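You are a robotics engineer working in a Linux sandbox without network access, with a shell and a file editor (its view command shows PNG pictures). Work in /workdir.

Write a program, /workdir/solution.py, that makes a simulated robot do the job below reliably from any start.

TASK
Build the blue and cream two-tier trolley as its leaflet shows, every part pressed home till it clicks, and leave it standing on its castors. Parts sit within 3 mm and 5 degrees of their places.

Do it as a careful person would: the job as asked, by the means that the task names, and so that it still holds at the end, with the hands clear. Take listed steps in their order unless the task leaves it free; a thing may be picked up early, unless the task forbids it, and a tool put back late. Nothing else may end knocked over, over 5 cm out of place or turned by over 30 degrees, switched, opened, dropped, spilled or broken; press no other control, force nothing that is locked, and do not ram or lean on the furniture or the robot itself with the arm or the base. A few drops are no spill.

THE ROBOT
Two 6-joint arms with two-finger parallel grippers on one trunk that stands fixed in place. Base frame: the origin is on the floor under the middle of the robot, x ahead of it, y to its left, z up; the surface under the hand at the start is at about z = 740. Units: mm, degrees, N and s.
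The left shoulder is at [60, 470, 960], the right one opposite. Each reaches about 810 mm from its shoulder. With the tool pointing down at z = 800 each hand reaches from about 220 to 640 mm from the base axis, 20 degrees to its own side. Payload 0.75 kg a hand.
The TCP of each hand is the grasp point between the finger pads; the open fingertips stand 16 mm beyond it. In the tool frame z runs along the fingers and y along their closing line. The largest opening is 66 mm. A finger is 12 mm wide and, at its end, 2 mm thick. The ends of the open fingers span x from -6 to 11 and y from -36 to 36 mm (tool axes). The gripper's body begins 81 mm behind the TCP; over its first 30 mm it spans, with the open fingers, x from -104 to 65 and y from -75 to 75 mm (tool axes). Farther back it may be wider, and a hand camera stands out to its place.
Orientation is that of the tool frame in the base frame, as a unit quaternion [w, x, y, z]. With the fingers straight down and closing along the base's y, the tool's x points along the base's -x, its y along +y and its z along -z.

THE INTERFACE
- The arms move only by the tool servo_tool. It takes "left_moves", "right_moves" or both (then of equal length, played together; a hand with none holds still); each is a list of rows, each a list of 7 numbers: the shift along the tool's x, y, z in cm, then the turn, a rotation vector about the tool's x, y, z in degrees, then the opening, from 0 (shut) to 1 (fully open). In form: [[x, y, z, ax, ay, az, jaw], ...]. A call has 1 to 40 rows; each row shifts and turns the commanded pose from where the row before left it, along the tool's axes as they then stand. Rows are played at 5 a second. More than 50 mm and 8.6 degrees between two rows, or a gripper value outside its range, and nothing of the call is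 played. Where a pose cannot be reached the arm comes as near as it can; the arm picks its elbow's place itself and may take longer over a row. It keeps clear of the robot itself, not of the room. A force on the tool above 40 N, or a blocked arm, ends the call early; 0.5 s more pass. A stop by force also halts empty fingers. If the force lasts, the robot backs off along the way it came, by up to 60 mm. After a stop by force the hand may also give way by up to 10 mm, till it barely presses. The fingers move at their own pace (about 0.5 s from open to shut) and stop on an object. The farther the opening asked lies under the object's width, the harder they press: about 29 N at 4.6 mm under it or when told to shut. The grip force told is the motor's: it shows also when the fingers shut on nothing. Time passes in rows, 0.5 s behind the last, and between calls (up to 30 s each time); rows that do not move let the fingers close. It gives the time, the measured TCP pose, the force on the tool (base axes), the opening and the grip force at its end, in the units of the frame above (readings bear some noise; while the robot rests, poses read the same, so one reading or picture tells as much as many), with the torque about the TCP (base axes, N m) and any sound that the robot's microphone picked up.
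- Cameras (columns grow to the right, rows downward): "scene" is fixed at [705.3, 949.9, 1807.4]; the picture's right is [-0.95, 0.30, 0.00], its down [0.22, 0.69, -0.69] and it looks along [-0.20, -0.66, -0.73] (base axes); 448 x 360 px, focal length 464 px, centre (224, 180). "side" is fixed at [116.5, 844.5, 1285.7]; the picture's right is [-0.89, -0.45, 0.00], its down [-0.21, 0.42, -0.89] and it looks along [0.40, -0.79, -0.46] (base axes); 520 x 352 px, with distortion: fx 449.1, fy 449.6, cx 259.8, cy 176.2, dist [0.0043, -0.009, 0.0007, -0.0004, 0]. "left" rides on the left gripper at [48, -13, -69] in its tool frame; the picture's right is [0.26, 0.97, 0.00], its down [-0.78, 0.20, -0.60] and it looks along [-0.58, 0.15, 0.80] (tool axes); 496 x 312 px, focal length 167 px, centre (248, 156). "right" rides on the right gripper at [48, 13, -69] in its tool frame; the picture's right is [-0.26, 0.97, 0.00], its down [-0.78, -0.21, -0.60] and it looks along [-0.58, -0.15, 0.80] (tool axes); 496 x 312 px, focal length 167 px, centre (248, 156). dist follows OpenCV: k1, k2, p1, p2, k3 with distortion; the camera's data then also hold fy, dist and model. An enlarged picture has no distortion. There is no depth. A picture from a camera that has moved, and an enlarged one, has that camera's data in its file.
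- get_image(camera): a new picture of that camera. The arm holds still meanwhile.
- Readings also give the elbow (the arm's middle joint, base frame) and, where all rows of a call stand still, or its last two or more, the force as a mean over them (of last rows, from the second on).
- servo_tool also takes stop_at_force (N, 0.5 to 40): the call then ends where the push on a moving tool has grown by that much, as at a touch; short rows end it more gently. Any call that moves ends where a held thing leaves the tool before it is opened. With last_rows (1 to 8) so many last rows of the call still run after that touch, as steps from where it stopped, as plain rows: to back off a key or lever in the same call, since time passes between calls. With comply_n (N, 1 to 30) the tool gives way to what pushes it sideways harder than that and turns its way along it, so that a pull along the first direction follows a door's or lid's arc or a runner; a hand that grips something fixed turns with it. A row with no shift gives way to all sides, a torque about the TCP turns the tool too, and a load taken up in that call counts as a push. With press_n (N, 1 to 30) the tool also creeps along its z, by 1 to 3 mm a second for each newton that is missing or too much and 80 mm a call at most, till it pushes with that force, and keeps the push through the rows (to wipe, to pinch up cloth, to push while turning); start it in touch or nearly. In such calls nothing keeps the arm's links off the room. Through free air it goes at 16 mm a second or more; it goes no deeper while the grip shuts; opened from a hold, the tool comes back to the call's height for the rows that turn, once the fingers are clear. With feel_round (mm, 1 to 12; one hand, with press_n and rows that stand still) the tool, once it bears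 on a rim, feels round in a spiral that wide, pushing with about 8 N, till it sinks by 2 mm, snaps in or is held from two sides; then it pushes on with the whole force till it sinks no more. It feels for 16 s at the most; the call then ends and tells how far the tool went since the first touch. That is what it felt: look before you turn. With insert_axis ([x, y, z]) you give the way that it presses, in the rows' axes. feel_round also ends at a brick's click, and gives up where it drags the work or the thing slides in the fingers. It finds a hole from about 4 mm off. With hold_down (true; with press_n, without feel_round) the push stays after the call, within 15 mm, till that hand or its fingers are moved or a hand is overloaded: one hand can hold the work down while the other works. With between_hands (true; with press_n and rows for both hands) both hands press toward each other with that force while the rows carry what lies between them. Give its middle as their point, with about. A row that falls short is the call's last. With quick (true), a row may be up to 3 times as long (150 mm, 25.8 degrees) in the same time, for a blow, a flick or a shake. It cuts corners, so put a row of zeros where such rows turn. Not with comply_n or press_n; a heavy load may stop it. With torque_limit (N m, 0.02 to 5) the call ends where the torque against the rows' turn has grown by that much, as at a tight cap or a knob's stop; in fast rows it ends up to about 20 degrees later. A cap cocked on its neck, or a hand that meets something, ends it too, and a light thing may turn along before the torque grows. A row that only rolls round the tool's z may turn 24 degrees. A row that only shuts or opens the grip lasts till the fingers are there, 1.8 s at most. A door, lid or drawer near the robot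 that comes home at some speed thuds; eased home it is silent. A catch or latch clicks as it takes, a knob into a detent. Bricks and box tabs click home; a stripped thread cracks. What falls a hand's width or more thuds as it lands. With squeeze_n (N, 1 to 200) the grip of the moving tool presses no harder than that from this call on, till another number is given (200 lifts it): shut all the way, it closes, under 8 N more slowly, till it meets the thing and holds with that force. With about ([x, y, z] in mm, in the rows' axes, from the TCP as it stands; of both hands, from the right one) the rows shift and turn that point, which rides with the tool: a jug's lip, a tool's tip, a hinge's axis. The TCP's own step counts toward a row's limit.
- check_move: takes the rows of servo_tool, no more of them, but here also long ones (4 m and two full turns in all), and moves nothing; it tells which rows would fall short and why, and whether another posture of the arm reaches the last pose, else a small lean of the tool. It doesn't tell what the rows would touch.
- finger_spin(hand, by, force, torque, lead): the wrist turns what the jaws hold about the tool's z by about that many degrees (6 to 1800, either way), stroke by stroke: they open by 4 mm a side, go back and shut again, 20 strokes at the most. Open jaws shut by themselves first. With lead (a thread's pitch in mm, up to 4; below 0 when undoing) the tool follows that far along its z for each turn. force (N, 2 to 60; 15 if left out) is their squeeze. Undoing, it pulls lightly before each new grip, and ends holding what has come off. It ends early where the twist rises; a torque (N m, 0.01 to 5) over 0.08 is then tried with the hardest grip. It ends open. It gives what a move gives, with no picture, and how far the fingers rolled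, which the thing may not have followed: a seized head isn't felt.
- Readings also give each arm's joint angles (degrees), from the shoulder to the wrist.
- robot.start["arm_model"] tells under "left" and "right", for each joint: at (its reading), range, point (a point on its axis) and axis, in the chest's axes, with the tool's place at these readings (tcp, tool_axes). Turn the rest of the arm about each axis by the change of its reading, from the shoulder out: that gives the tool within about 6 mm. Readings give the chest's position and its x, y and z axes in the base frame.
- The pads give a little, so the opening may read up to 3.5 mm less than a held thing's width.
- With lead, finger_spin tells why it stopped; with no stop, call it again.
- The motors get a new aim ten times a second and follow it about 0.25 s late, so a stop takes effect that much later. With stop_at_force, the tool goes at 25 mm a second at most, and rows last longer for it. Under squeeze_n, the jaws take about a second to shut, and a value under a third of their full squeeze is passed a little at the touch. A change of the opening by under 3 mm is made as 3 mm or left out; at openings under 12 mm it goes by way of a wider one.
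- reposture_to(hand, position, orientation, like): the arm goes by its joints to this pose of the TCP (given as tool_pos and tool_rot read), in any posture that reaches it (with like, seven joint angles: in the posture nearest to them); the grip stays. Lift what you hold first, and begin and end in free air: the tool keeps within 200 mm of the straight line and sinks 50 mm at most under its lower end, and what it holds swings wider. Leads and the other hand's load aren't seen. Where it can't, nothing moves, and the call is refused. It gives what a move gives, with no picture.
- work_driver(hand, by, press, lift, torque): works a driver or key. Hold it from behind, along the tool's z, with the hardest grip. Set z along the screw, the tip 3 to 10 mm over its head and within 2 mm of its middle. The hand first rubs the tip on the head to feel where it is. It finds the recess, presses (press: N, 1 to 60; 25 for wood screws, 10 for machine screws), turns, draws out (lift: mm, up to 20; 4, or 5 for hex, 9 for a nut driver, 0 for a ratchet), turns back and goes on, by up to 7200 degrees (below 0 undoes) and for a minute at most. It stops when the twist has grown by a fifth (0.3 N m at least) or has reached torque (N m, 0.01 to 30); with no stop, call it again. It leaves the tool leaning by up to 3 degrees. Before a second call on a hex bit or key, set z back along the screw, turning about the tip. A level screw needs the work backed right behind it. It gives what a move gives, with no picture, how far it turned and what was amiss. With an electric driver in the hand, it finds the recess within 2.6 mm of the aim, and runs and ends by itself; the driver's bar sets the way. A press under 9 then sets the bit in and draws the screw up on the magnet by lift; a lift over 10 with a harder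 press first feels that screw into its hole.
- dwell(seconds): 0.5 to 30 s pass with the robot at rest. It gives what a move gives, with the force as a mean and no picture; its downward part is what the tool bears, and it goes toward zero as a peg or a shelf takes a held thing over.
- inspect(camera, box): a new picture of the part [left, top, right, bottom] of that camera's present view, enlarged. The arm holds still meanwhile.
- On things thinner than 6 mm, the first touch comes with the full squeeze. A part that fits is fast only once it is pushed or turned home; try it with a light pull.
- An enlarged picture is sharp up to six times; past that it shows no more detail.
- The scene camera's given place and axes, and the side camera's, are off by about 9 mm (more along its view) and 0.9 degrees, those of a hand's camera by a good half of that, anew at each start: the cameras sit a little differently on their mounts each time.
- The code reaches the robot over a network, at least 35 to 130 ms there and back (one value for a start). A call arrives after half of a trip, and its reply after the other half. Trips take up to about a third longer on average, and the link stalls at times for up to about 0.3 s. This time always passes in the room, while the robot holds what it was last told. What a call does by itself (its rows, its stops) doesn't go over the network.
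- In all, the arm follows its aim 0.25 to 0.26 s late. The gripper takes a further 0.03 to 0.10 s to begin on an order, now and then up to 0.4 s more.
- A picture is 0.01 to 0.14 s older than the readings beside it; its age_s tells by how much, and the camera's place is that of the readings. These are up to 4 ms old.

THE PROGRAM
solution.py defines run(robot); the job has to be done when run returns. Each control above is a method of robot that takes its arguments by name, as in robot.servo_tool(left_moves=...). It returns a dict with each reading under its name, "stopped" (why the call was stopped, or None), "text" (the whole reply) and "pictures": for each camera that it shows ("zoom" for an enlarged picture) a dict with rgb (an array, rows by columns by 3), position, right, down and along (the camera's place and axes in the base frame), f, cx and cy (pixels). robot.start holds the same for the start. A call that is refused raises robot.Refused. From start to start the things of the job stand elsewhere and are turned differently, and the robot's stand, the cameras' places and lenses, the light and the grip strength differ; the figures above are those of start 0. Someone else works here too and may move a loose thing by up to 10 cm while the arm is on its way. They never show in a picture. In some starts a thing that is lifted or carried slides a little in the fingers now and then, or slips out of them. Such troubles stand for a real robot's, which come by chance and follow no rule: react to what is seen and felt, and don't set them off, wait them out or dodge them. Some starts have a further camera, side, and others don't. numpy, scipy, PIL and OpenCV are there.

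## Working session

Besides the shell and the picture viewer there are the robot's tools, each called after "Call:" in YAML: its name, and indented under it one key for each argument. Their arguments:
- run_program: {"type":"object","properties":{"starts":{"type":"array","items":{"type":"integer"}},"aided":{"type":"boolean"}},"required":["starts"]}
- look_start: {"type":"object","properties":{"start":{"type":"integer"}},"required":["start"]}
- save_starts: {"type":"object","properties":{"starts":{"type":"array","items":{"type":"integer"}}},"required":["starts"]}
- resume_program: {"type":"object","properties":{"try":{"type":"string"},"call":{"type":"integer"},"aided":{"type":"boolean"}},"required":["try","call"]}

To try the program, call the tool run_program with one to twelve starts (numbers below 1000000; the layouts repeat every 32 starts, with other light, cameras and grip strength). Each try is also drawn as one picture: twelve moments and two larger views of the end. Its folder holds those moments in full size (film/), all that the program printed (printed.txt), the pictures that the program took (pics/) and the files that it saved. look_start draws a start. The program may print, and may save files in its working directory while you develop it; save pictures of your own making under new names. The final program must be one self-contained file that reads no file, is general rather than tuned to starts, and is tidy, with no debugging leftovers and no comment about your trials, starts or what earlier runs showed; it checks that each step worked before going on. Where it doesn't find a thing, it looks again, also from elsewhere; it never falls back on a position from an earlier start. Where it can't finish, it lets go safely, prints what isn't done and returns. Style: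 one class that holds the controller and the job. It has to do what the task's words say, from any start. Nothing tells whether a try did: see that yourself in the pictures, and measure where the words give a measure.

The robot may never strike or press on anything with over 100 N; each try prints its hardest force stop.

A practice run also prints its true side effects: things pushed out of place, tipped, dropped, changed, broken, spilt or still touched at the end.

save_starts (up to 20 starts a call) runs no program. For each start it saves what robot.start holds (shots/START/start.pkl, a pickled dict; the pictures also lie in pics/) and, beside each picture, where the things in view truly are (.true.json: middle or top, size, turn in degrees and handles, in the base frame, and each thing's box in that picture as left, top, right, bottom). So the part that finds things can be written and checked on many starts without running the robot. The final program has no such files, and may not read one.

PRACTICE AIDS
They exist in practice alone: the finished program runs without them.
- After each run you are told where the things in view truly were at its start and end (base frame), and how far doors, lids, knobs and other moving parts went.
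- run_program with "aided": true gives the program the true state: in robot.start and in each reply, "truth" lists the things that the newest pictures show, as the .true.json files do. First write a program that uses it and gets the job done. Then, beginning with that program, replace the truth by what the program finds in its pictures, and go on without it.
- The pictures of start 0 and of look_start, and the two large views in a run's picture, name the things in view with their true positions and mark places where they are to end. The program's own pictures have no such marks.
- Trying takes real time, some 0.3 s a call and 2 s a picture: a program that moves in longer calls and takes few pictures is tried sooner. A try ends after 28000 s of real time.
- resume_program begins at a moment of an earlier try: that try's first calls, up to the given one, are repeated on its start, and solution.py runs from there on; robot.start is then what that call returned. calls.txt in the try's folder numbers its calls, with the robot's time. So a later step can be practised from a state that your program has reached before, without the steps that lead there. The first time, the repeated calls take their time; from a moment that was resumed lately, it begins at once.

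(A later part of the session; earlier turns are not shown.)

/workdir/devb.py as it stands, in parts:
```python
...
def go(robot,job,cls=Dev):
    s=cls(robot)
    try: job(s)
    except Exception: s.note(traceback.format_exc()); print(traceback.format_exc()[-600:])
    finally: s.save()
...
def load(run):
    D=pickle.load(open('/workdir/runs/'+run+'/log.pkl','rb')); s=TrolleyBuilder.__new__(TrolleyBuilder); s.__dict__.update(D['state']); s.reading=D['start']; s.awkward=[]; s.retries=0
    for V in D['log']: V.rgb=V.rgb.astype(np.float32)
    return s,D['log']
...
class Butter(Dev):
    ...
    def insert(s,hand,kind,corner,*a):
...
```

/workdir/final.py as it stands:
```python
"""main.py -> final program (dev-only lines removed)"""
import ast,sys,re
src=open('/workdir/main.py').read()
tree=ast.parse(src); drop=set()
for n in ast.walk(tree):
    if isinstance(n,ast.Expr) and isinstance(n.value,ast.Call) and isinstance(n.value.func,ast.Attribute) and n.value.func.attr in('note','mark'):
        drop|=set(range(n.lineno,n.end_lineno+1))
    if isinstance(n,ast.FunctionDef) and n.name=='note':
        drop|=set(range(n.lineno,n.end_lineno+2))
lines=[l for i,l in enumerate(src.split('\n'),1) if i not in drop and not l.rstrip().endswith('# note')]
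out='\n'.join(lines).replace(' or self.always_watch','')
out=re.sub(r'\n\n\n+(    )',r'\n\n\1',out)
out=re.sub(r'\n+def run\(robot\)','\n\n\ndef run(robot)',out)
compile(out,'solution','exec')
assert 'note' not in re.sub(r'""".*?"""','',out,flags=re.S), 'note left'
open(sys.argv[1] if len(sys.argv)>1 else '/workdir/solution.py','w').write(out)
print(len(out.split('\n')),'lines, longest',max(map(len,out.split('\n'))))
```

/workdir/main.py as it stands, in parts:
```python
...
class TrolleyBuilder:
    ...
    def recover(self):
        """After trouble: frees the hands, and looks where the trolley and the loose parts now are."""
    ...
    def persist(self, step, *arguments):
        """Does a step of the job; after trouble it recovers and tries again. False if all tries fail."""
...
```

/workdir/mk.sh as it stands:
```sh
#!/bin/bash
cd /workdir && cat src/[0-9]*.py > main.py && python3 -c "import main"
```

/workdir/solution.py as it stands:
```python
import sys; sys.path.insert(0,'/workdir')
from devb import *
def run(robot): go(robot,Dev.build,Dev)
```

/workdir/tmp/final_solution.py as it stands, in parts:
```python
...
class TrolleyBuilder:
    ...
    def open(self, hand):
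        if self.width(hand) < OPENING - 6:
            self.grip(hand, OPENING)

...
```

```bash
cd /workdir && sed -n 420,900p src/70_handle.py
```

```text
                self.shift_part(name, hand, True)

    def fit_castor(self, corner):
        """Presses a castor into the upturned blue tray; the near ones trail toward the robot."""
        if corner in self.fitted["castor"]:
            return
        hand = self.nearer(self.socket("castor", corner))
        trails = YAWS if SOCKETS[corner, 1] > 0 else np.array([heading(-self.trays["blue"][:3, 1])])
        ways = self.hook_ways(hand, "castor", corner, trails)
        self.make_way(hand, ways)
        self.fetch_castor(OTHER[hand])
        self.pass_castor(OTHER[hand], self.effort(hand, ways[:, [0, -1]] @ HOOD_GRIPS[:, None, None]).min(1))
        self.insert(hand, "castor", corner, trails)

    # ------------------------------------------------------------ turning the tray over

    def choose_site(self):
        """Where the trolley is to stand: within reach of both hands and clear of the other things."""
        x, y = grid(range(400, 561, 5), range(-160, 101, 5))
        sites = frame(about(2, 90), np.c_[x, y, 0 * x + TABLE + CASTOR_HEIGHT])
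        outline = place(sites, flat(grid(np.linspace(-149, 149, 21), np.linspace(-88, 88, 11)).T, 5 - CASTOR_HEIGHT))
        gaps = {name: box_distance(solid, outline).min(1) for name, solid in self.solids.items()
                if name not in self.trolley() + self.loose("castor") + self.loose("cap")}
        elbow_room = np.min([gap for name, gap in gaps.items() if name not in BLOCKS], 0)
        reach = np.max([norm(place(sites, SOCKETS[corner]) - self.arms[hand].shoulder)
                        for hand, corner in zip(HANDS, (1, 3))], 0)
        cost = (x / 4 + np.maximum(reach - 600, 0) ** 2 / 60 + 10 * np.maximum(27 - np.min(list(gaps.values()), 0), 0)
                + np.maximum(80 - elbow_room, 0) ** 2 / 60)
        self.note("site", sites[cost.argmin(), :3, 3], cost.min())
        return sites[cost.argmin()]

    def crowding(self, points, margin=65):
        """Whether points on the table lie near, under or behind the blue tray or its site."""
        return np.any([(np.abs(points[..., 1] - y) < TRAY[0] / 2 + margin) & (points[..., 0] > x - TRAY[1] / 2 - margin)
                       for x, y in (self.site[:2, 3], self.trays["blue"][:2, 3])], 0)

    def misplaced(self, share):
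        """Yields the small parts that are in the trolley's way, each with the hand that should have it.

        If the caps are to be shared, two belong within easy reach of each hand.
        """
        caps = sorted(self.loose("cap"), key=lambda name: self.parts[name].point[1])
        takers = dict(zip(caps, ["right", "right", "left", "left"])) if share else {}
        for name in caps + self.loose("castor"):
            point = self.parts[name].point
            taker = takers.get(name, self.nearer(point))
            far = taker != self.nearer(point) and norm(point - self.arms[taker].shoulder) > 640
            if far or self.crowding(point) or self.bearer(point):
                yield name, taker

    def clear_site(self, share=True):
        """Moves the misplaced parts. Returns the places of those that could not be reached."""
        stuck = []
        for count in range(18):
            share = share and count < 12 and len(self.relays) < 3
            pending = [(name, taker) for name, taker in self.misplaced(share)
                       if all(norm(self.parts[name].point - point) > 10 for point in stuck)]
            if not pending:
                break
            name, taker = pending[0]
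            name = self.examine(name, self.nearer(self.parts[name].point))
            hand = name and self.shift_part(name, taker, True)
            if hand == taker:
                self.relays.clear()
            elif name and not hand:
                stuck.append(self.parts[name].point)
        self.relays.clear()
        return stuck

    def make_room(self):
        """Clears the site; if a part or a far socket is out of reach, it also draws the tray nearer."""
        self.take_stock()
        self.site = self.choose_site()
        stuck, tray = self.clear_site(), self.trays["blue"]
        mouths = place(tray, SOCKETS)
        if not stuck and max(norm(mouth - self.arms[self.nearer(mouth)].shoulder) for mouth in mouths) < 700:
            return
        x, y = grid(np.arange(0, min(self.site[0, 3] - 30 - tray[0, 3], -1), -5), range(-100, 101, 5))
        moves = np.c_[x, y, 0 * x]
        goals = frame(about(2, 90) @ about(0, 180), tray[:3, 3] + moves)
        outlines = place(goals, flat(grid(np.linspace(-149, 149, 31), (-88, 0, 88)).T, 26))
        gaps = [self.clearance(outlines - moves[:, None] * back, self.trolley()) for back in (0, 0.4)]
        cost = x + np.abs(goals[:, 1, 3]) / 2 + 20 * np.maximum(10 - np.min(gaps, (0, 2)), 0)
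        for point in stuck:
            cost -= np.minimum([box_distance(tray_box(goal), point) for goal in goals], 90)
        self.note("slide", goals[cost.argmin(), :3, 3], cost.min())
        self.move_by_wheels(lambda tray: np.r_[[tray], between(tray, goals[cost.argmin()], 15)])
        self.let_go(HANDS)
        self.find_trolley()
        self.site = self.choose_site()
        self.clear_site()

    def reach_for_wheel(self, hand, axles):
        """Goes over a fitted castor whose axle is to pass through some upright frames. Returns the tool's path."""
        pitch, flip = grid(range(-55, 1, 5), (0, 180))
        paths = axles @ turn(1, pitch)[:, None] @ fingers(0, flip, -10 * Z)[:, None]
        way = self.plan(hand, np.concatenate([approach(paths[:, 0], (60, 25)), paths[:, ::4], paths[:, -1:]], 1),
                        pitch ** 2 / 150, opening=HOLDS["fitted castor"][0], ignore=self.trolley() + ["arm"])
        self.set_out(way, "fitted castor")
        self.note("wheel", pitch[way.index], way.cost, way.q[-1])
        return paths[way.index]

    def straighten(self, hand):
        """Turns the near castor on that side until it trails toward the robot."""
        for _ in range(4):
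            seat = self.trays["blue"] @ shift(near_socket(hand) + Z * SEAT["castor"]) @ turn(0, 180) @ turn(2, 90)
            views = self.look_round(2, hand, place(seat, AXLE), 160, 70, ignore=self.trolley())
            for view in views:
                view.covered = self.covered(view)
                view.seat = seat  # note
            angle = swivel(views, seat) if views else 0
            self.note("swivel", hand, angle)
            if abs(angle) < 25:
                return self.park(hand)
            angles = np.linspace(angle, angle - np.clip(angle, -100, 100), 21)
            path = self.reach_for_wheel(hand, seat @ turn(2, angles) @ shift(AXLE) @ turn(2, 180))
            self.close_in({hand: path[0]}, "fitted castor")
            self.follow({hand: path[1:]})
            self.let_go(hand)
            self.recheck("blue", hand)
        raise RuntimeError("a castor would not turn")

    def move_tray(self, paths):
        self.expect(self.follow(paths) and all(map(self.holds, paths)), "the tray slipped or met something")

    def move_by_wheels(self, course):
        """Takes the upturned tray by its near castors through the poses that course lists for it."""
        self.find_trolley()
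        self.park(*HANDS)
        for hand in HANDS:
            self.straighten(hand)
        poses, paths = course(self.trays["blue"]), {}
        for hand in HANDS:
            axles = place(poses, near_socket(hand) + [0, -AXLE[0], SEAT["castor"] - AXLE[2]])
            axles[16:, 2] -= 1.5
            paths[hand] = self.reach_for_wheel(hand, frame(about(2, heading(poses[:, :3, 0]) - 90), axles))
        self.close_in({hand: path[0] for hand, path in paths.items()}, "fitted castor")
        for hand, path in paths.items():
            self.arms[hand].escape = path[::-1]
        self.move_tray({hand: path[1:] for hand, path in paths.items()})
        self.set_tray("blue", poses[-1])

    def raising(self, tray):
        """The tray's poses while its near side rises, until it stands on its far rim."""
        hinge = shift([0, TRAY[1] / 2, TRAY[2]])
        edge = place(tray, hinge[:3, 3])
        drawn = frame(about(2, 90) @ about(0, 180), [min(520, edge[0] - 35), (edge[1] + self.site[1, 3]) / 2, TABLE])
        bases = np.r_[[tray @ hinge], between(tray @ hinge, drawn, 15), [drawn] * 8]
        return bases @ turn(0, 3.0 * np.arange(len(bases))) @ inv(hinge)

    def set_tray_upright(self):
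        """Pinches the standing tray's short walls, one hand after the other, and turns it onto its castors.

        Once the lower castors touch the table, the hands only sink, and the tray pivots between the fingers.
        """
        tray, pivot = self.trays["blue"], shift([0, -35, 23])
        poses = between(tray, self.site, 28)
        to_turn = norm(rotvec(poses[:, :3, :3] @ self.site[:3, :3].T))
        lowest = np.minimum(place(poses, [0, TRAY[1] / 2, TRAY[2]])[:, 2], place(poses, [0, 88, -21.3])[:, 2] - 13.8)
        poses[:, 2, 3] += TABLE - lowest + np.interp(range(28), [0, 2, 6, 10], [4, 8, 8, -1])
        pitch, flip, lag = grid(range(15, 41, 5), (0, 180), (30, 40, 50, 60, 68))
        held = poses @ pivot @ turn(0, np.minimum(to_turn - lag[:, None], 0)) @ inv(pivot)
        for hand, arm in self.arms.items():
            self.let_go(hand, 60)
            grips = wall_grips(0 * lag + WALLS[0] * SIDE[hand], pivot[1, 3] + 11 * np.tan(np.radians(pitch)), -pitch, flip)
            way = self.plan(hand, np.concatenate([approach(tray @ grips, (60, 0)), held @ grips[:, None]], 1),
                            np.where(lag - pitch > 39, np.inf, (pitch + lag) / 3),
                            opening=HOLDS["wall"][0], ignore=self.trolley() + ["arm"])
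            self.expect(way and self.travel(hand, way.q[0]), "the tray's wall can't be reached")
            self.note("pinch", pitch[way.index], flip[way.index], lag[way.index], way.cost, way.q[1], way.q[-1])
            self.grip(hand, HOLDS["wall"][0])
            self.close_in({hand: way.poses[1]}, "wall")
            arm.escape = held[way.index] @ inv(tray) @ self.pose(hand)
        self.set_tray("blue", self.site)
        self.move_tray({hand: arm.escape for hand, arm in self.arms.items()})
        self.let_go(HANDS)

    def turn_over(self):
        if self.trays["blue"][2, 2] < 0:
            self.make_room()
            self.move_by_wheels(self.raising)
            self.set_tray_upright()
            self.find_trolley()
        self.expect(self.trays["blue"][2, 2] > 0, "the blue tray doesn't stand on its castors")

    def astray(self, site):
        """How far the trolley's corners are, at most, from where they would stand at a site."""
        return norm(place(self.trays["blue"], SOCKETS) - place(site, SOCKETS)).max()

    def roll_to(self, site):
        """Measures the trolley; if it is far from a site, pinches its near wall and rolls it there."""
        name, goal = self.top(), site @ shift(Z * STOREY * self.stacked)
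        self.find_trolley()
        if self.astray(site) < 45:
            return
        self.park(*HANDS)
        tray, hand = self.trays[name], self.nearer(self.trays[name][:3, 3] + goal[:3, 3] * Y)
        grips, extra = long_wall_grips()
        extra = extra + self.effort(hand, between(tray, goal, 4) @ grips[:, None])
        way = self.plan(hand, approach(tray @ grips, (70, 0)), extra, opening=HOLDS["wall"][0], ignore=[name])
        self.note("roll to", tray[:3, 3], goal[:3, 3], way and way.cost)
        if way:
            self.set_out(way, "wall")
            self.close_in({hand: way.poses[-1]}, "wall")
            self.glide({hand: goal @ inv(tray) @ self.pose(hand)}, 4)
            self.set_tray(name, goal)
            self.let_go(hand, 70)
            self.recheck(name, hand)

    def choose_lay_by(self):
        """A free place for the trolley that bares much of the table under and round its site, above all what is new.

        It lies a little aslant, so that no castor runs into what has come to rest against another.
        """
        def bared(site):
            return np.clip(box_distance(box(site, TRAY + [40, 40, 100]), under) / 50, 0, 1)

        moves = flat(grid(range(-80, 121, 20), range(-340, 341, 20)).T)
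        moves = moves[np.abs(moves[:, 1] + self.site[1, 3]) < 350]
        under = place(self.site, flat(grid(range(-180, 181, 20), range(-120, 121, 20)).T, -CASTOR_HEIGHT))
        outline = np.r_[SOCKETS - Z * CASTOR_HEIGHT, flat(grid(range(-140, 141, 35), (-80, 80)).T, 5)]
        tracks = place(self.site, outline) + moves[:, None, None] * np.linspace(0, 1, 21)[:, None, None]
        gaps = np.minimum(self.clearance(tracks, self.trolley() + self.loose("cap")), self.inland(tracks) - 10)
        moves = moves[(gaps >= np.minimum(gaps[:, :1] - 2, 26)).all((1, 2))]
        new = np.prod([1 - 0.95 * bared(site) for site in [self.site] + self.lay_bys], 0)
        worth = [bared(site) @ new / new.sum() for site in shift(moves) @ self.site] + np.minimum(np.abs(moves[:, 0]), 60) / 800
        return shift(moves[worth.argmax()]) @ self.site

    def uncover(self):
        """Rolls the trolley aside, and moves away the parts that lay under it or too close to it."""
        self.lay_bys.append(self.choose_lay_by())
        self.roll_to(self.lay_bys[-1])
        self.park(*HANDS)
        views = self.scan(1)
        self.find_blue_things(views)
        self.list_tubes(self.find_tubes(views))
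        for name in self.loose("tube"):
            if box_distance(tray_box(self.site), self.parts[name].point) < 80 and (name := self.measure_tube(name)):
                if way := self.best_grasp(name, ["tube"], self.nearer(self.parts[name].point)):
                    self.take(name, way)
                    self.lay_down(way.hand, way.hand, True)
        self.clear_site(share=False)

    # ------------------------------------------------------------ the tubes

    def fit_tube(self, corner):
        """Stands a tube in a socket of the blue tray, with the hand on that side."""
        if corner in self.fitted["tube"]:
            return
        self.roll_to(self.site)
        name, hand = self.find_tube(), self.nearer(self.socket("tube", corner))
        ends = self.hook_ways(hand, "tube", corner, YAWS)[:, [0, -1]]
        way = self.best_grasp(name, ["tube"], self.nearer(self.parts[name].point), **{hand: ends})
        if not way:
            raise LookupError("a tube can't be reached")
        self.take(name, way)
        if way.hand != hand:
            giver = self.arms[way.hand]
            giver.inside = giver.inside @ END_FOR_END
            giver.inside = giver.inside @ turn(2, heading(giver.inside[1, :3]) - 90)  # rolled as track_tube gives it
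            side, along, pitch, flip = grid(range(-60, 61, 30), (45, 55), (10, 20, 30), (0, 180))
            grips = turn(2, heading(giver.inside[2, :3]) + side) @ tube_grips(along, pitch, flip, 10)
            extra = (self.effort(hand, ends @ grips[:, None, None]).min(1) + 30 - pitch + (55 - along) / 2
                     + 6 * np.maximum(10 - hands_gap(way.hand, giver.inside @ grips), 0))
            yaw, tilt, spin = grid(range(0, 360, 45), (0, 45, 90, 135, 180), range(0, 360, 45))
            self.hand_over(way.hand, "tube", grips, extra, about(2, yaw) @ about(1, tilt) @ about(2, spin))
        self.insert(hand, "tube", corner)

    # ------------------------------------------------------------ the cream tray

    def tray_way(self):
        """Poses of the cream tray on its way onto the tubes; its near side leans down and is hooked on first."""
        along, up, lean, _ = np.r_[[LIGHT_HOOK[0] + [0, 25, 0, 0]], LIGHT_HOOK[:-1], TRAY_LANDING].T
        hinge = Y * SOCKETS[0, 1]
        return (self.trays["blue"] @ shift(hinge + Z * TUBE_TOP) @ turn(0, -lean)
                @ shift(np.outer(up, Z) - np.outer(along, Y) - hinge))

    def fetch_cream_tray(self):
        """Pinches the middle of a long wall and lifts the tray. Returns the hand that has it."""
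        self.park(*HANDS)
        self.refind_cream_tray()
        hand = self.nearer(self.trays["cream"][:3, 3])
        grips, extra = long_wall_grips()
        extra = extra + self.effort(hand, self.tray_way()[[0, -1]] @ grips[:, None])
        trays = self.trays["cream"] @ turn(2, np.array([0, 180]))
        way = self.plan(hand, approach(np.concatenate(trays[:, None] @ grips), (70, 0)), np.tile(extra, 2),
                        opening=HOLDS["wall"][0], ignore=["cream", "arm"])
        self.park(OTHER[hand])
        self.set_out(way, "wall")
        self.note("cream grip", way.index, way.cost, way.q[-1])
        tray = self.trays["cream"] = trays[way.index // len(grips)]
        found = find_pattern(self.picture(hand), tray @ shift(Z * FLOOR))
        self.note("last look tray", found and (len(found.points), found.lead, (inv(tray) @ found.T)[:3, 3]))
        self.expect(found and norm(found.T[:3, 3] - tray[:3, 3]) < 7, "the cream tray has moved")
        self.close_in({hand: way.poses[-1]}, "wall")
        self.arms[hand].inside = inv(self.pose(hand)) @ tray
        del self.solids["cream"]
        self.glide({hand: shift(Z * 90) @ self.pose(hand)})
        self.keep_load(hand)
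        return hand

    def put_back(self, hand):
        """Sets the cream tray down where it lay."""
        poses = shift(np.outer([90, 1], Z)) @ self.trays["cream"] @ inv(self.arms[hand].inside)
        way = self.plan(hand, poses[None], load=NO_LOAD, ignore=["cream"])
        self.expect(way, "the cream tray can't be put back")
        self.carry(hand, way.q[0])
        self.glide({hand: poses[1]}, 5)
        self.let_go(hand, 70)
        self.set_tray("cream", self.trays["cream"])

    def watch_tray(self, hand):
        """Has the other hand measure how the tray hangs in the fingers; returns its pose."""
        arm = self.arms[hand]
        T = next(self.sight_tray("cream", self.pose(hand) @ arm.inside, OTHER[hand]), None)
        self.park(OTHER[hand])
        self.expect(T is not None, "the tray isn't where it was in the fingers")
        self.note("in hand", (inv(self.pose(hand) @ arm.inside) @ T)[:3, 3], rotvec((inv(self.pose(hand) @ arm.inside) @ T)[:3, :3]))
        arm.inside = inv(self.pose(hand)) @ T
        self.keep_load(hand)
        return T

    def lands(self, hand):
        """Whether all the held tray's sockets are on the tubes; if only just, it is first lowered farther."""
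        for again in (False, True):
            tray = self.watch_tray(hand)
            depths = TUBE_TOP - place(inv(self.trays["blue"]) @ tray, SOCKETS)[:, 2]
            self.note("depths", depths)
            if again or depths.min() > 4 or depths.max() < 2.5:
                return depths.min() > 4
            self.glide({hand: level(tray, self.site[2, 3] + TUBE_TOP - 12) @ inv(self.arms[hand].inside)}, 3)

    def mount_cream_tray(self):
        """Hooks the cream tray onto the near tubes, lowers it onto the far ones and lets go."""
        if self.stacked:
            return
        self.roll_to(self.site)
        hand = self.fetch_cream_tray()
        arm, waiting = self.arms[hand], self.joints(hand)
        for aside in (0, 0, 2, -2, 3.5):
            self.recheck("blue", OTHER[hand])
            way = self.plan(hand, self.tray_way()[None, [0, 1, 8, -1]] @ inv(arm.inside), load=NO_LOAD)
            self.expect(way, "the tubes' tops can't be reached")
            self.note("mount", way.cost, way.q[-1])
            self.carry(hand, way.q[0])
            self.watch_tray(hand)
            poses, hinge = shift(-X * aside) @ self.tray_way() @ inv(arm.inside), place(arm.inside, Y * SOCKETS[0, 1])
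            self.expect(self.settle(hand, poses[1], hinge, 0.6, 4), "the tray met something")
            self.follow({hand: poses[2:]})
            if self.lands(hand):
                self.stacked = True
                self.set_tray("cream", level(self.pose(hand) @ arm.inside, self.site[2, 3] + STOREY))
                return self.let_go(hand)
            self.glide({hand: shift(Z * 30) @ self.pose(hand)}, 3)
            self.glide({hand: shift(Z * 30) @ self.pose(hand)})
            self.carry(hand, waiting)
        raise RuntimeError("the cream tray didn't go onto the tubes")

    def all_clicked(self):
        return self.snaps >= sum(map(len, self.fitted.values())) + self.stacked

    def press_cream_tray(self):
        """Presses on the tray's floor with both hands until it clicks."""
        if not self.all_clicked():
            self.find_trolley()
            points = {hand: place(self.trays["cream"], [90 * SIDE[hand], 0, FLOOR + 2]) for hand in HANDS}
            self.press(points, PUSHES["tray"])
        self.expect(self.all_clicked(), "a joint hasn't clicked")

    # ------------------------------------------------------------ the caps

    def capped(self, corner):
        """Whether a cap is to be seen in a corner of the cream tray."""
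        T = shift(self.socket("cap", corner) - Z * SEAT["cap"])
        hand = self.nearer(T[:3, 3])
        self.park(OTHER[hand])
        views = self.look_round(2, hand, place(T, MIDDLE["cap"]), 180, 70, ignore=self.trolley())
        for view in views:
            view.evidence, view.covered = blueness(view.rgb), self.covered(view)
        self.note("capped", corner, len(views), agreement(views, T, "cap"))
        return agreement(views, T, "cap") > 0

    def place_cap(self, corner):
        """Takes a cap by its head and puts it into the top of a corner."""
        self.roll_to(self.site)
        owner = self.nearer(self.socket("cap", corner))
        for _ in range(6):
            name = self.find("cap", owner)
            for hand in (owner, OTHER[owner]):
                ways = self.hook_ways(hand, "cap", corner, YAWS)
                way = self.plan_grasp(hand, name, "cap", ways[:, [0, -1]])
                if way and way.cost < 200 + 50 * len(self.relays) and self.plan_insertion(hand, "cap", ways, way.inside):
                    self.take(name, way)
                    return self.insert(hand, "cap", corner)
            self.shift_part(name, owner, True)
        raise LookupError("no cap could be taken by its head")

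    def fit_cap(self, corner):
        """Puts a cap in; if a click is then still missing, presses on its head."""
        if corner not in self.fitted["cap"]:
            self.place_cap(corner)
        if not self.all_clicked():
            self.roll_to(self.site)
            mouth = self.socket("cap", corner)
            self.press({self.nearer(mouth): mouth + Z * 15}, PUSHES["head"])

    def finish(self):
        """Presses the joints again if one hasn't clicked or was heard to come loose, and sees that the trolley stands."""
        for corner in range(4):
            self.fit_cap(corner)
        self.press_cream_tray()
        self.find_trolley()

    # ------------------------------------------------------------ the job

    def free_hands(self):
        """Puts down whatever the hands hold and parks them."""
        escapes = {}
        for hand, arm in self.arms.items():
            if arm.escape is not None and self.holds(hand):
                escapes[hand], arm.escape = arm.escape, None
            elif arm.inside is None or not self.laden(hand):
                self.let_go(hand, 60 if arm.hold or self.room(hand, self.joints(hand)[None])[0] < 15 else 0)
        if escapes:
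            first = max(norm(path[:, :3, 3] - self.pose(hand)[:3, 3]).argmin() for hand, path in escapes.items())
            self.follow({hand: path[first:] for hand, path in escapes.items()})
            self.let_go(list(escapes), 60)
        for hand, arm in self.arms.items():
            if arm.hold:
                self.glide({hand: shift(Z * 40) @ self.pose(hand)})
                self.park(OTHER[hand])
                if arm.hold == "tube":
                    self.watch(hand)
                if arm.hold == "wall":
                    self.put_back(hand)
                else:
                    self.lay_down(hand, hand)
        self.park(*HANDS)

    def recover(self):
        """After trouble: frees the hands, and looks where the trolley and the loose parts now are."""
        self.free_hands()
        if self.site is not None:
            self.take_stock()
            self.search_trays()
        if self.stacked:
            self.fitted["cap"] = set(filter(self.capped, range(4)))
            self.set_tray("cream", self.trays["cream"])

    def persist(self, step, *arguments):
        """Does a step of the job; after trouble it recovers and tries again. False if all tries fail."""
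        lacking = False
        for self.retries in range(7):
            try:
                if self.retries:
                    self.recover()
                if lacking and len(self.fitted["cap"]) < 4 and self.site is not None and self.trays["blue"][2, 2] > 0:
                    self.uncover()
                step(*arguments)
                return True
            except Exception as trouble:
                print(f"Trouble: {trouble}.")
                lacking = isinstance(trouble, LookupError)  # a part is missing or out of reach
                self.note("TROUBLE", trouble)
        return False

    def build(self):
        """Does the leaflet's steps in their order, and prints those that could not be done."""
        steps = [("finding the parts", self.survey),
                 ("castor 1", self.fit_castor, 1), ("castor 2", self.fit_castor, 3), ("making room", self.make_room),
                 ("castor 3", self.fit_castor, 0), ("castor 4", self.fit_castor, 2), ("turning over", self.turn_over),
                 *((f"tube {i + 1}", self.fit_tube, corner) for i, corner in enumerate((3, 2, 1, 0))),
                 ("the cream tray", self.mount_cream_tray), ("pressing it home", self.press_cream_tray),
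                 *((f"cap {i + 1}", self.fit_cap, corner) for i, corner in enumerate((3, 1, 2, 0))),
                 ("the last check", self.finish)]
        while steps and self.persist(*steps[0][1:]):
            self.mark(steps[0][0])
            steps.pop(0)
        self.persist(self.free_hands)
        print(f"Not done: {', '.join(step[0] for step in steps)}." if steps else "The trolley is built.")
```

```bash
cd /workdir && grep -nE "t=? ?(92[5-9]|93[0-3])" runs/079_start225/calls.txt | head; sed -n 608,618p runs/079_start225/calls.txt; grep -h walk runs/079_start22[0-4]/notes.txt | awk '{print $5,$6,$7,$8,$9,$10,$11,$12}' | head -50
cat > tmp/res225.py <<'E'
import sys; sys.path.insert(0,'/workdir')
from devb import *
def job(s):
    D=pickle.load(open('/workdir/runs/079_start225/log.pkl','rb')); s.__dict__.update(D['state']); del D
    for a in s.arms.values(): a.command=None
    s.retries=0; s.awkward=[]; s.relays=[]
    s.recover()
    print(s.persist(s.fit_castor,2), s.snaps)
def run(robot): go(robot,job,Dev)
E
cp tmp/res225.py solution.py
```

```text
608 921.7 s servo_tool
609 922.5 s reposture_to
610 923.9 s servo_tool
611 925.1 s servo_tool
612 925.9 s reposture_to
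613 927.1 s servo_tool
614 929.5 s servo_tool
615 930.7 s servo_tool
616 932.2 s reposture_to
617 933.2 s dwell
618 933.3 s get_image
39 53.4 [110.66 345.3 ] 110.66 119.92 
6 60.97 [345.26 345.3 ] 345.26 120.51 
12 61.27 [355.24 270.96] 270.96 76.53  
30 51.79 [284.57 228.95] 228.95 184.35  
30 43.7 [243.32 160.94] 160.94 183.9  
31 44.69 [ 37.06 229.65] 37.06 181.8 
29 40.91 [240.87 153.4 ] 153.4 192.83 
8 53.81 [330.28 308.89] 308.89 76.01  
27 35.57 [133.49 354.7 ] 133.49 77.31 
22 58.02 [359.93 256.58] 256.58 346.93  
20 60.17 [256.56 58.98] 58.98 346.96  
20 46.99 [140.95 110.95] 110.95 88.72  
6 62.88 [94.27 94.27] 94.27 130.56  
47 68.92 [94.08 46.67] 46.67 130.46  
7 61.08 [46.42 46.67] 46.42 119.17  
7 48.97 [142.38 142.38] 142.38 136.68  
26 57.69 [142.22 100.78] 100.78 139.3  
5 68.19 [100.78 100.78] 100.78 124.98  
6 42.3 [98.41 98.41] 98.41 128.2  
13 35.78 [ 99.26 231.15] 99.26 184.25 
30 33.6 [253.35 319.71] 251.56 194.16  
31 49.48 [ 49.48 231.18] 49.48 184.45 
19 43.36 [243.62 317.39] 243.62 183.45  
27 0.12 [230.06 314.36] 230.06 304.36  
15 0.94 [230.06 356.95] 230.06 172.72  
15 14.5 [355.58 314.36] 314.36 304.36  
7 63.01 [312.41 314.36] 312.41 304.1  
39 0.59 [275.88 272.52] 272.52 217.81  
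15 15.57 [275.88 373.97] 275.88 217.81  
26 0.31 [374.38 272.52] 272.52 167.38  
14 0.3 [374.38 372.05] 372.05 136.46  
15 23.61 [372.35 272.52] 272.52 167.38  
9 62.25 [272.87 271.97] 271.97 170.12  
10 20.16 [183.25 188.08] 183.25 163.76  
24 1.18 [189.24 224.91] 189.24 291.12  
13 1.68 [189.24 327.57] 189.24 216.76  
13 23.82 [327.64 224.91] 224.91 291.12  
22 48.44 [231.12 291.2 ] 231.12 485.8 
38 1.2 [293.12 240.86] 240.86 483.91  
15 12.65 [293.12 416.99] 293.12 483.91  
26 0.59 [417.76 240.86] 240.86 310.58  
14 0.09 [417.76 393.23] 393.23 310.58  
8 0.82 [417.76 420.47] 417.76 310.58  
8 4.13 [421.7 393.23] 393.23 253.87  
14 20.4 [394.28 240.86] 240.86 199.79  
8 53.36 [242.07 113.35] 113.35 167.27  
3 71.52 [113.56 111.68] 111.68 168.55  
33 1.79 [139.29 249.1 ] 139.29 346.19 
18 29.19 [139.29 319.86] 139.29 153.21  
18 0.03 [319.71 249.1 ] 249.1 346.19 
```

Call:
resume_program:
  try: "079_start225"
  call: 614

```text
start 225: the program ran to its end; ended at 1162 s after 157 calls; force stops 0; side effects: none; picture: runs/080_start225/film.png
truly, at the start (base frame, mm): blue trolley tray middle [500.0, 60.0, 757.0], turned -90.0 degrees; blue castor middle [392.0, 41.0, 748.0], turned 101.0 degrees; blue castor middle [374.0, 124.0, 749.0], turned 84.0 degrees; blue castor middle [413.0, 280.0, 749.0], turned -38.0 degrees; blue castor middle [421.0, 445.0, 749.0], turned 81.0 degrees; cream tube middle [612.0, 452.0, 762.0], turned -92.0 degrees; cream tube middle [610.0, 407.0, 762.0], turned -92.0 degrees; cream tube middle [608.0, 362.0, 762.0], turned -92.0 degrees; cream tube middle [607.0, 317.0, 762.0], turned -92.0 degrees; cream trolley tray middle [454.0, -360.0, 757.0], turned -89.0 degrees; blue end cap middle [286.0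, 284.0, 749.0], turned -118.0 degrees; blue end cap middle [383.0, 221.0, 749.0], turned 78.0 degrees; blue end cap middle [374.0, -39.0, 749.0], turned -48.0 degrees; blue end cap middle [592.0, 247.0, 749.0], turned 62.0 degrees; third blue castor wheel middle [391.0, 297.0, 756.0], turned to -1.4 degrees (shut 0.0, open 360.0); third blue castor swivel middle [396.0, 293.0, 755.0], turned to 0.0 degrees (shut 0.0, open 360.0)
truly, at the end (base frame, mm): blue trolley tray middle [487.0, 57.0, 757.0], turned -89.0 degrees; blue castor middle [406.0, 197.0, 768.0], turned 0.0 degrees; blue castor middle [565.0, 198.0, 768.0], turned -179.0 degrees; blue castor middle [568.0, -82.0, 768.0], turned -27.0 degrees; blue castor middle [409.0, -83.0, 768.0], turned 1.0 degrees; cream tube middle [612.0, 452.0, 762.0], turned -92.0 degrees; cream tube middle [610.0, 407.0, 762.0], turned -92.0 degrees; cream tube middle [608.0, 362.0, 762.0], turned -92.0 degrees; cream tube middle [607.0, 317.0, 762.0], turned -92.0 degrees; cream trolley tray middle [454.0, -360.0, 757.0], turned -89.0 degrees; blue end cap middle [286.0, 284.0, 749.0], turned -118.0 degrees; blue end cap middle [312.0, -364.0, 749.0], turned 157.0 degrees; blue end cap middle [311.0, -216.0, 749.0], turned -171.0 degrees; blue end cap middle [444.0, 389.0, 749.0], turned -161.0 degrees; third blue castor wheel middle [560.0, -80.0, 796.0], turned to -68.7 degrees (shut 0.0, open 360.0); third blue castor swivel middle [562.0, -80.0, 790.0], turned to 12.3 degrees (shut 0.0, open 360.0)
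truly, parts that move: third blue castor wheel turns from 0 (shut) to 360 (open) degrees: -1.4 at the start, -116.5 to 76 on the way, -68.7 at the end; third blue castor swivel turns from 0 (shut) to 360 (open) degrees: 0 at the start, -2.6 to 17.6 on the way, 12.3 at the end; second blue castor wheel turns from 0 (shut) to 360 (open) degrees: 1.1 at the start, -79.8 to 1.1 on the way, -15.8 at the end; second blue castor swivel turns from 0 (shut) to 360 (open) degrees: 1.4 at the start, -2.4 to 2.2 on the way, -2.4 at the end; first blue castor wheel turns from 0 (shut) to 360 (open) degrees: 2.9 at the start, 2.9 to 132.7 on the way, 126.3 at the end; first blue castor swivel turns from 0 (shut) to 360 (open) degrees: 1.4 at the start, -2.7 to 3 on the way, 0.3 at the end; fourth blue castor wheel turns from 0 (shut) to 360 (open) degrees: -2.8 at the start, -2.8 to -1.8 on the way, -1.8 at the end; fourth blue castor swivel turns from 0 (shut) to 360 (open) degrees: 0.3 at the start, -3.3 to 0.7 on the way, -1.2 at the end
True 4
```

```bash
cd /workdir && cut -c1-170 runs/080_start225/notes.txt | grep -v "^.*tube 0" | tail -32; cp -r src src_080; ./mk.sh && python3 final.py && python3 tmp/lint.py solution.py; wc solution.py; cp solution.py tmp/solution_081.py; head -40 solution.py; grep -n "note\|mark" solution.py | head; tail -5 solution.py
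```

```text
[8 t941 v1] tray blue 123 [489.59  65.14 774.25] [ 0.  0. -1.] 92.53
[12 t946 v2] tray cream 136 [ 459.27 -356.99  742.61] [-0. -0.  1.] -88.19
[69 t1011 v19] examine castor True 1.75 [ 332.11 -154.22  760.73] [ 0.29 -0.82 -0.5 ] [0.94 0.33 0.01]
[78 t1023 v22] examine cap True 1.8 [ 313.59 -212.14  749.62] [-0.19  0.97 -0.13] [-0.94 -0.21 -0.28]
[78 t1023 v22] grasps [ 332.11 -154.22  760.73] left [('left', 'wheel', 56), ('right', 'wheel', 5), ('right', 'stem', 6)]
[83 t1031 v23] last look castor 0.61 0.71 56.92 [-66.24  67.    39.91  -4.06  42.1    9.29]
[90 t1041 v23] took wheel [22.5]
[90 t1041 v23] lift [0, 0, 0]
[91 t1044 v23] lay [447.  300.  746.2] -140.0 -46.15 [-26.59  32.11 104.91  -0.25  41.92 116.4 ]
[91 t1044 v23] walk 22 48.67 [82.22 82.22] 82.22 213.53
[93 t1050 v23] walk 34 52.01 [ 82.61 214.44] 82.61 214.36
[110 t1079 v26] examine castor True 1.69 [452.56 300.32 754.71] [-0.62 -0.6   0.52] [ 0.71 -0.7   0.04]
[114 t1085 v27] last look castor 0.81 0.94 11.62 [ -9.66  47.24  82.29 -25.43  70.36 -38.03]
[121 t1096 v27] took stem [10.7]
[121 t1096 v27] lift [0, 0, 0]
[122 t1098 v27] meet [432.   0. 910.] [-0.18 -0.68  0.71] 29.19 [-39.09  40.02  67.3  -48.03  60.35 -91.16]
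[122 t1098 v27] walk 25 60.35 [221.96 181.43] 181.43 179.82
[128 t1114 v27] taker 25.34 [32.34 40.08 68.56 58.39 72.63 20.89] [-0.63  0.05  0.4 ]
[129 t1115 v27] handed 30.8 [0.01 0.46 0.14] [-0.04  0.33  0.2 ]
[132 t1122 v27] insert castor 2 11 15.74 [ 30.16  56.82  53.71  29.52  51.72 126.77]
[132 t1122 v27] walk 17 32.67 [179.38 308.93] 179.38 190.32
[137 t1133 v28] tray blue 109 [490.09  64.81 774.07] [ 0.  0. -1.] 92.55
[144 t1142 v30] watch castor 2 0.69 [ 0.8   0.2  -0.49] [-0.   2.4  0. ]
[151 t1154 v30] hooked [ -4.53  -5.82 -12.54] 30.8
[153 t1156 v30] push 9 [0, 0] [0.12 0.41 1.63] [[4.9, 3.9, 11.2]]
[154 t1156 v30] TEXT ['heard: snap']
[154 t1158 v30] push 16 [0, 0] [-0.74 -1.31 -0.35] [[4.9, 5.1, 14.6]]
[157 t1162 v30] real 86 s cpu 10 s
2583 lines, longest 130
classes ['TrolleyBuilder']
['from itertools import product', 'from types import SimpleNamespace as Record', 'import cv2', 'import numpy as np', 'from scipy.spatial import cKDTree', 'from scipy.spatial.transform import Rotation', 'print(f"Trouble: {trouble}.")', 'print(f"Not done: {\', \'.join(step[0] for step in steps)}." if steps else "The trolley is built.")']
  2582  17387 139176 solution.py
"""Builds the two-tier trolley: castors, turn over, tubes, upper tray, end caps.

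Lengths are in mm, angles in degrees and forces in N; a pose is a 4 x 4 matrix.
The arms calibrate themselves on the pinwheel pattern of the blue tray, and all
places are measured in the frame that results, with the table top at TABLE.
"""
from itertools import product
from types import SimpleNamespace as Record

import cv2
import numpy as np
from scipy.spatial import cKDTree
from scipy.spatial.transform import Rotation

X, Y, Z = np.eye(3)
HANDS = ("left", "right")
SIDE = {"left": 1, "right": -1}
OTHER = {"left": "right", "right": "left"}
TABLE = 740.0


# ---------------------------------------------------------------- geometry

def rot(vector):
    return Rotation.from_rotvec(np.asarray(vector, float), degrees=True).as_matrix()


def rotvec(R):
    return Rotation.from_matrix(R).as_rotvec(degrees=True)


def about(axis, angle):
    """Rotation matrices about coordinate axis 0, 1 or 2."""
    angle = np.radians(angle)
    R = np.zeros(np.shape(angle) + (3, 3))
    i, j = (axis + 1) % 3, (axis + 2) % 3
    R[..., axis, axis] = 1
    R[..., i, i] = R[..., j, j] = np.cos(angle)
    R[..., j, i] = np.sin(angle)
    R[..., i, j] = -np.sin(angle)
1350:            marked = Record(**{**vars(view), "rgb": np.dstack([view.rgb, self.covered(view, hide)]).astype(np.float32)})
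1351:            image, seen = rectify(marked, plane, extent, 0.5)
        print(f"Not done: {', '.join(step[0] for step in steps)}." if steps else "The trolley is built.")


def run(robot):
    TrolleyBuilder(robot).build()
```

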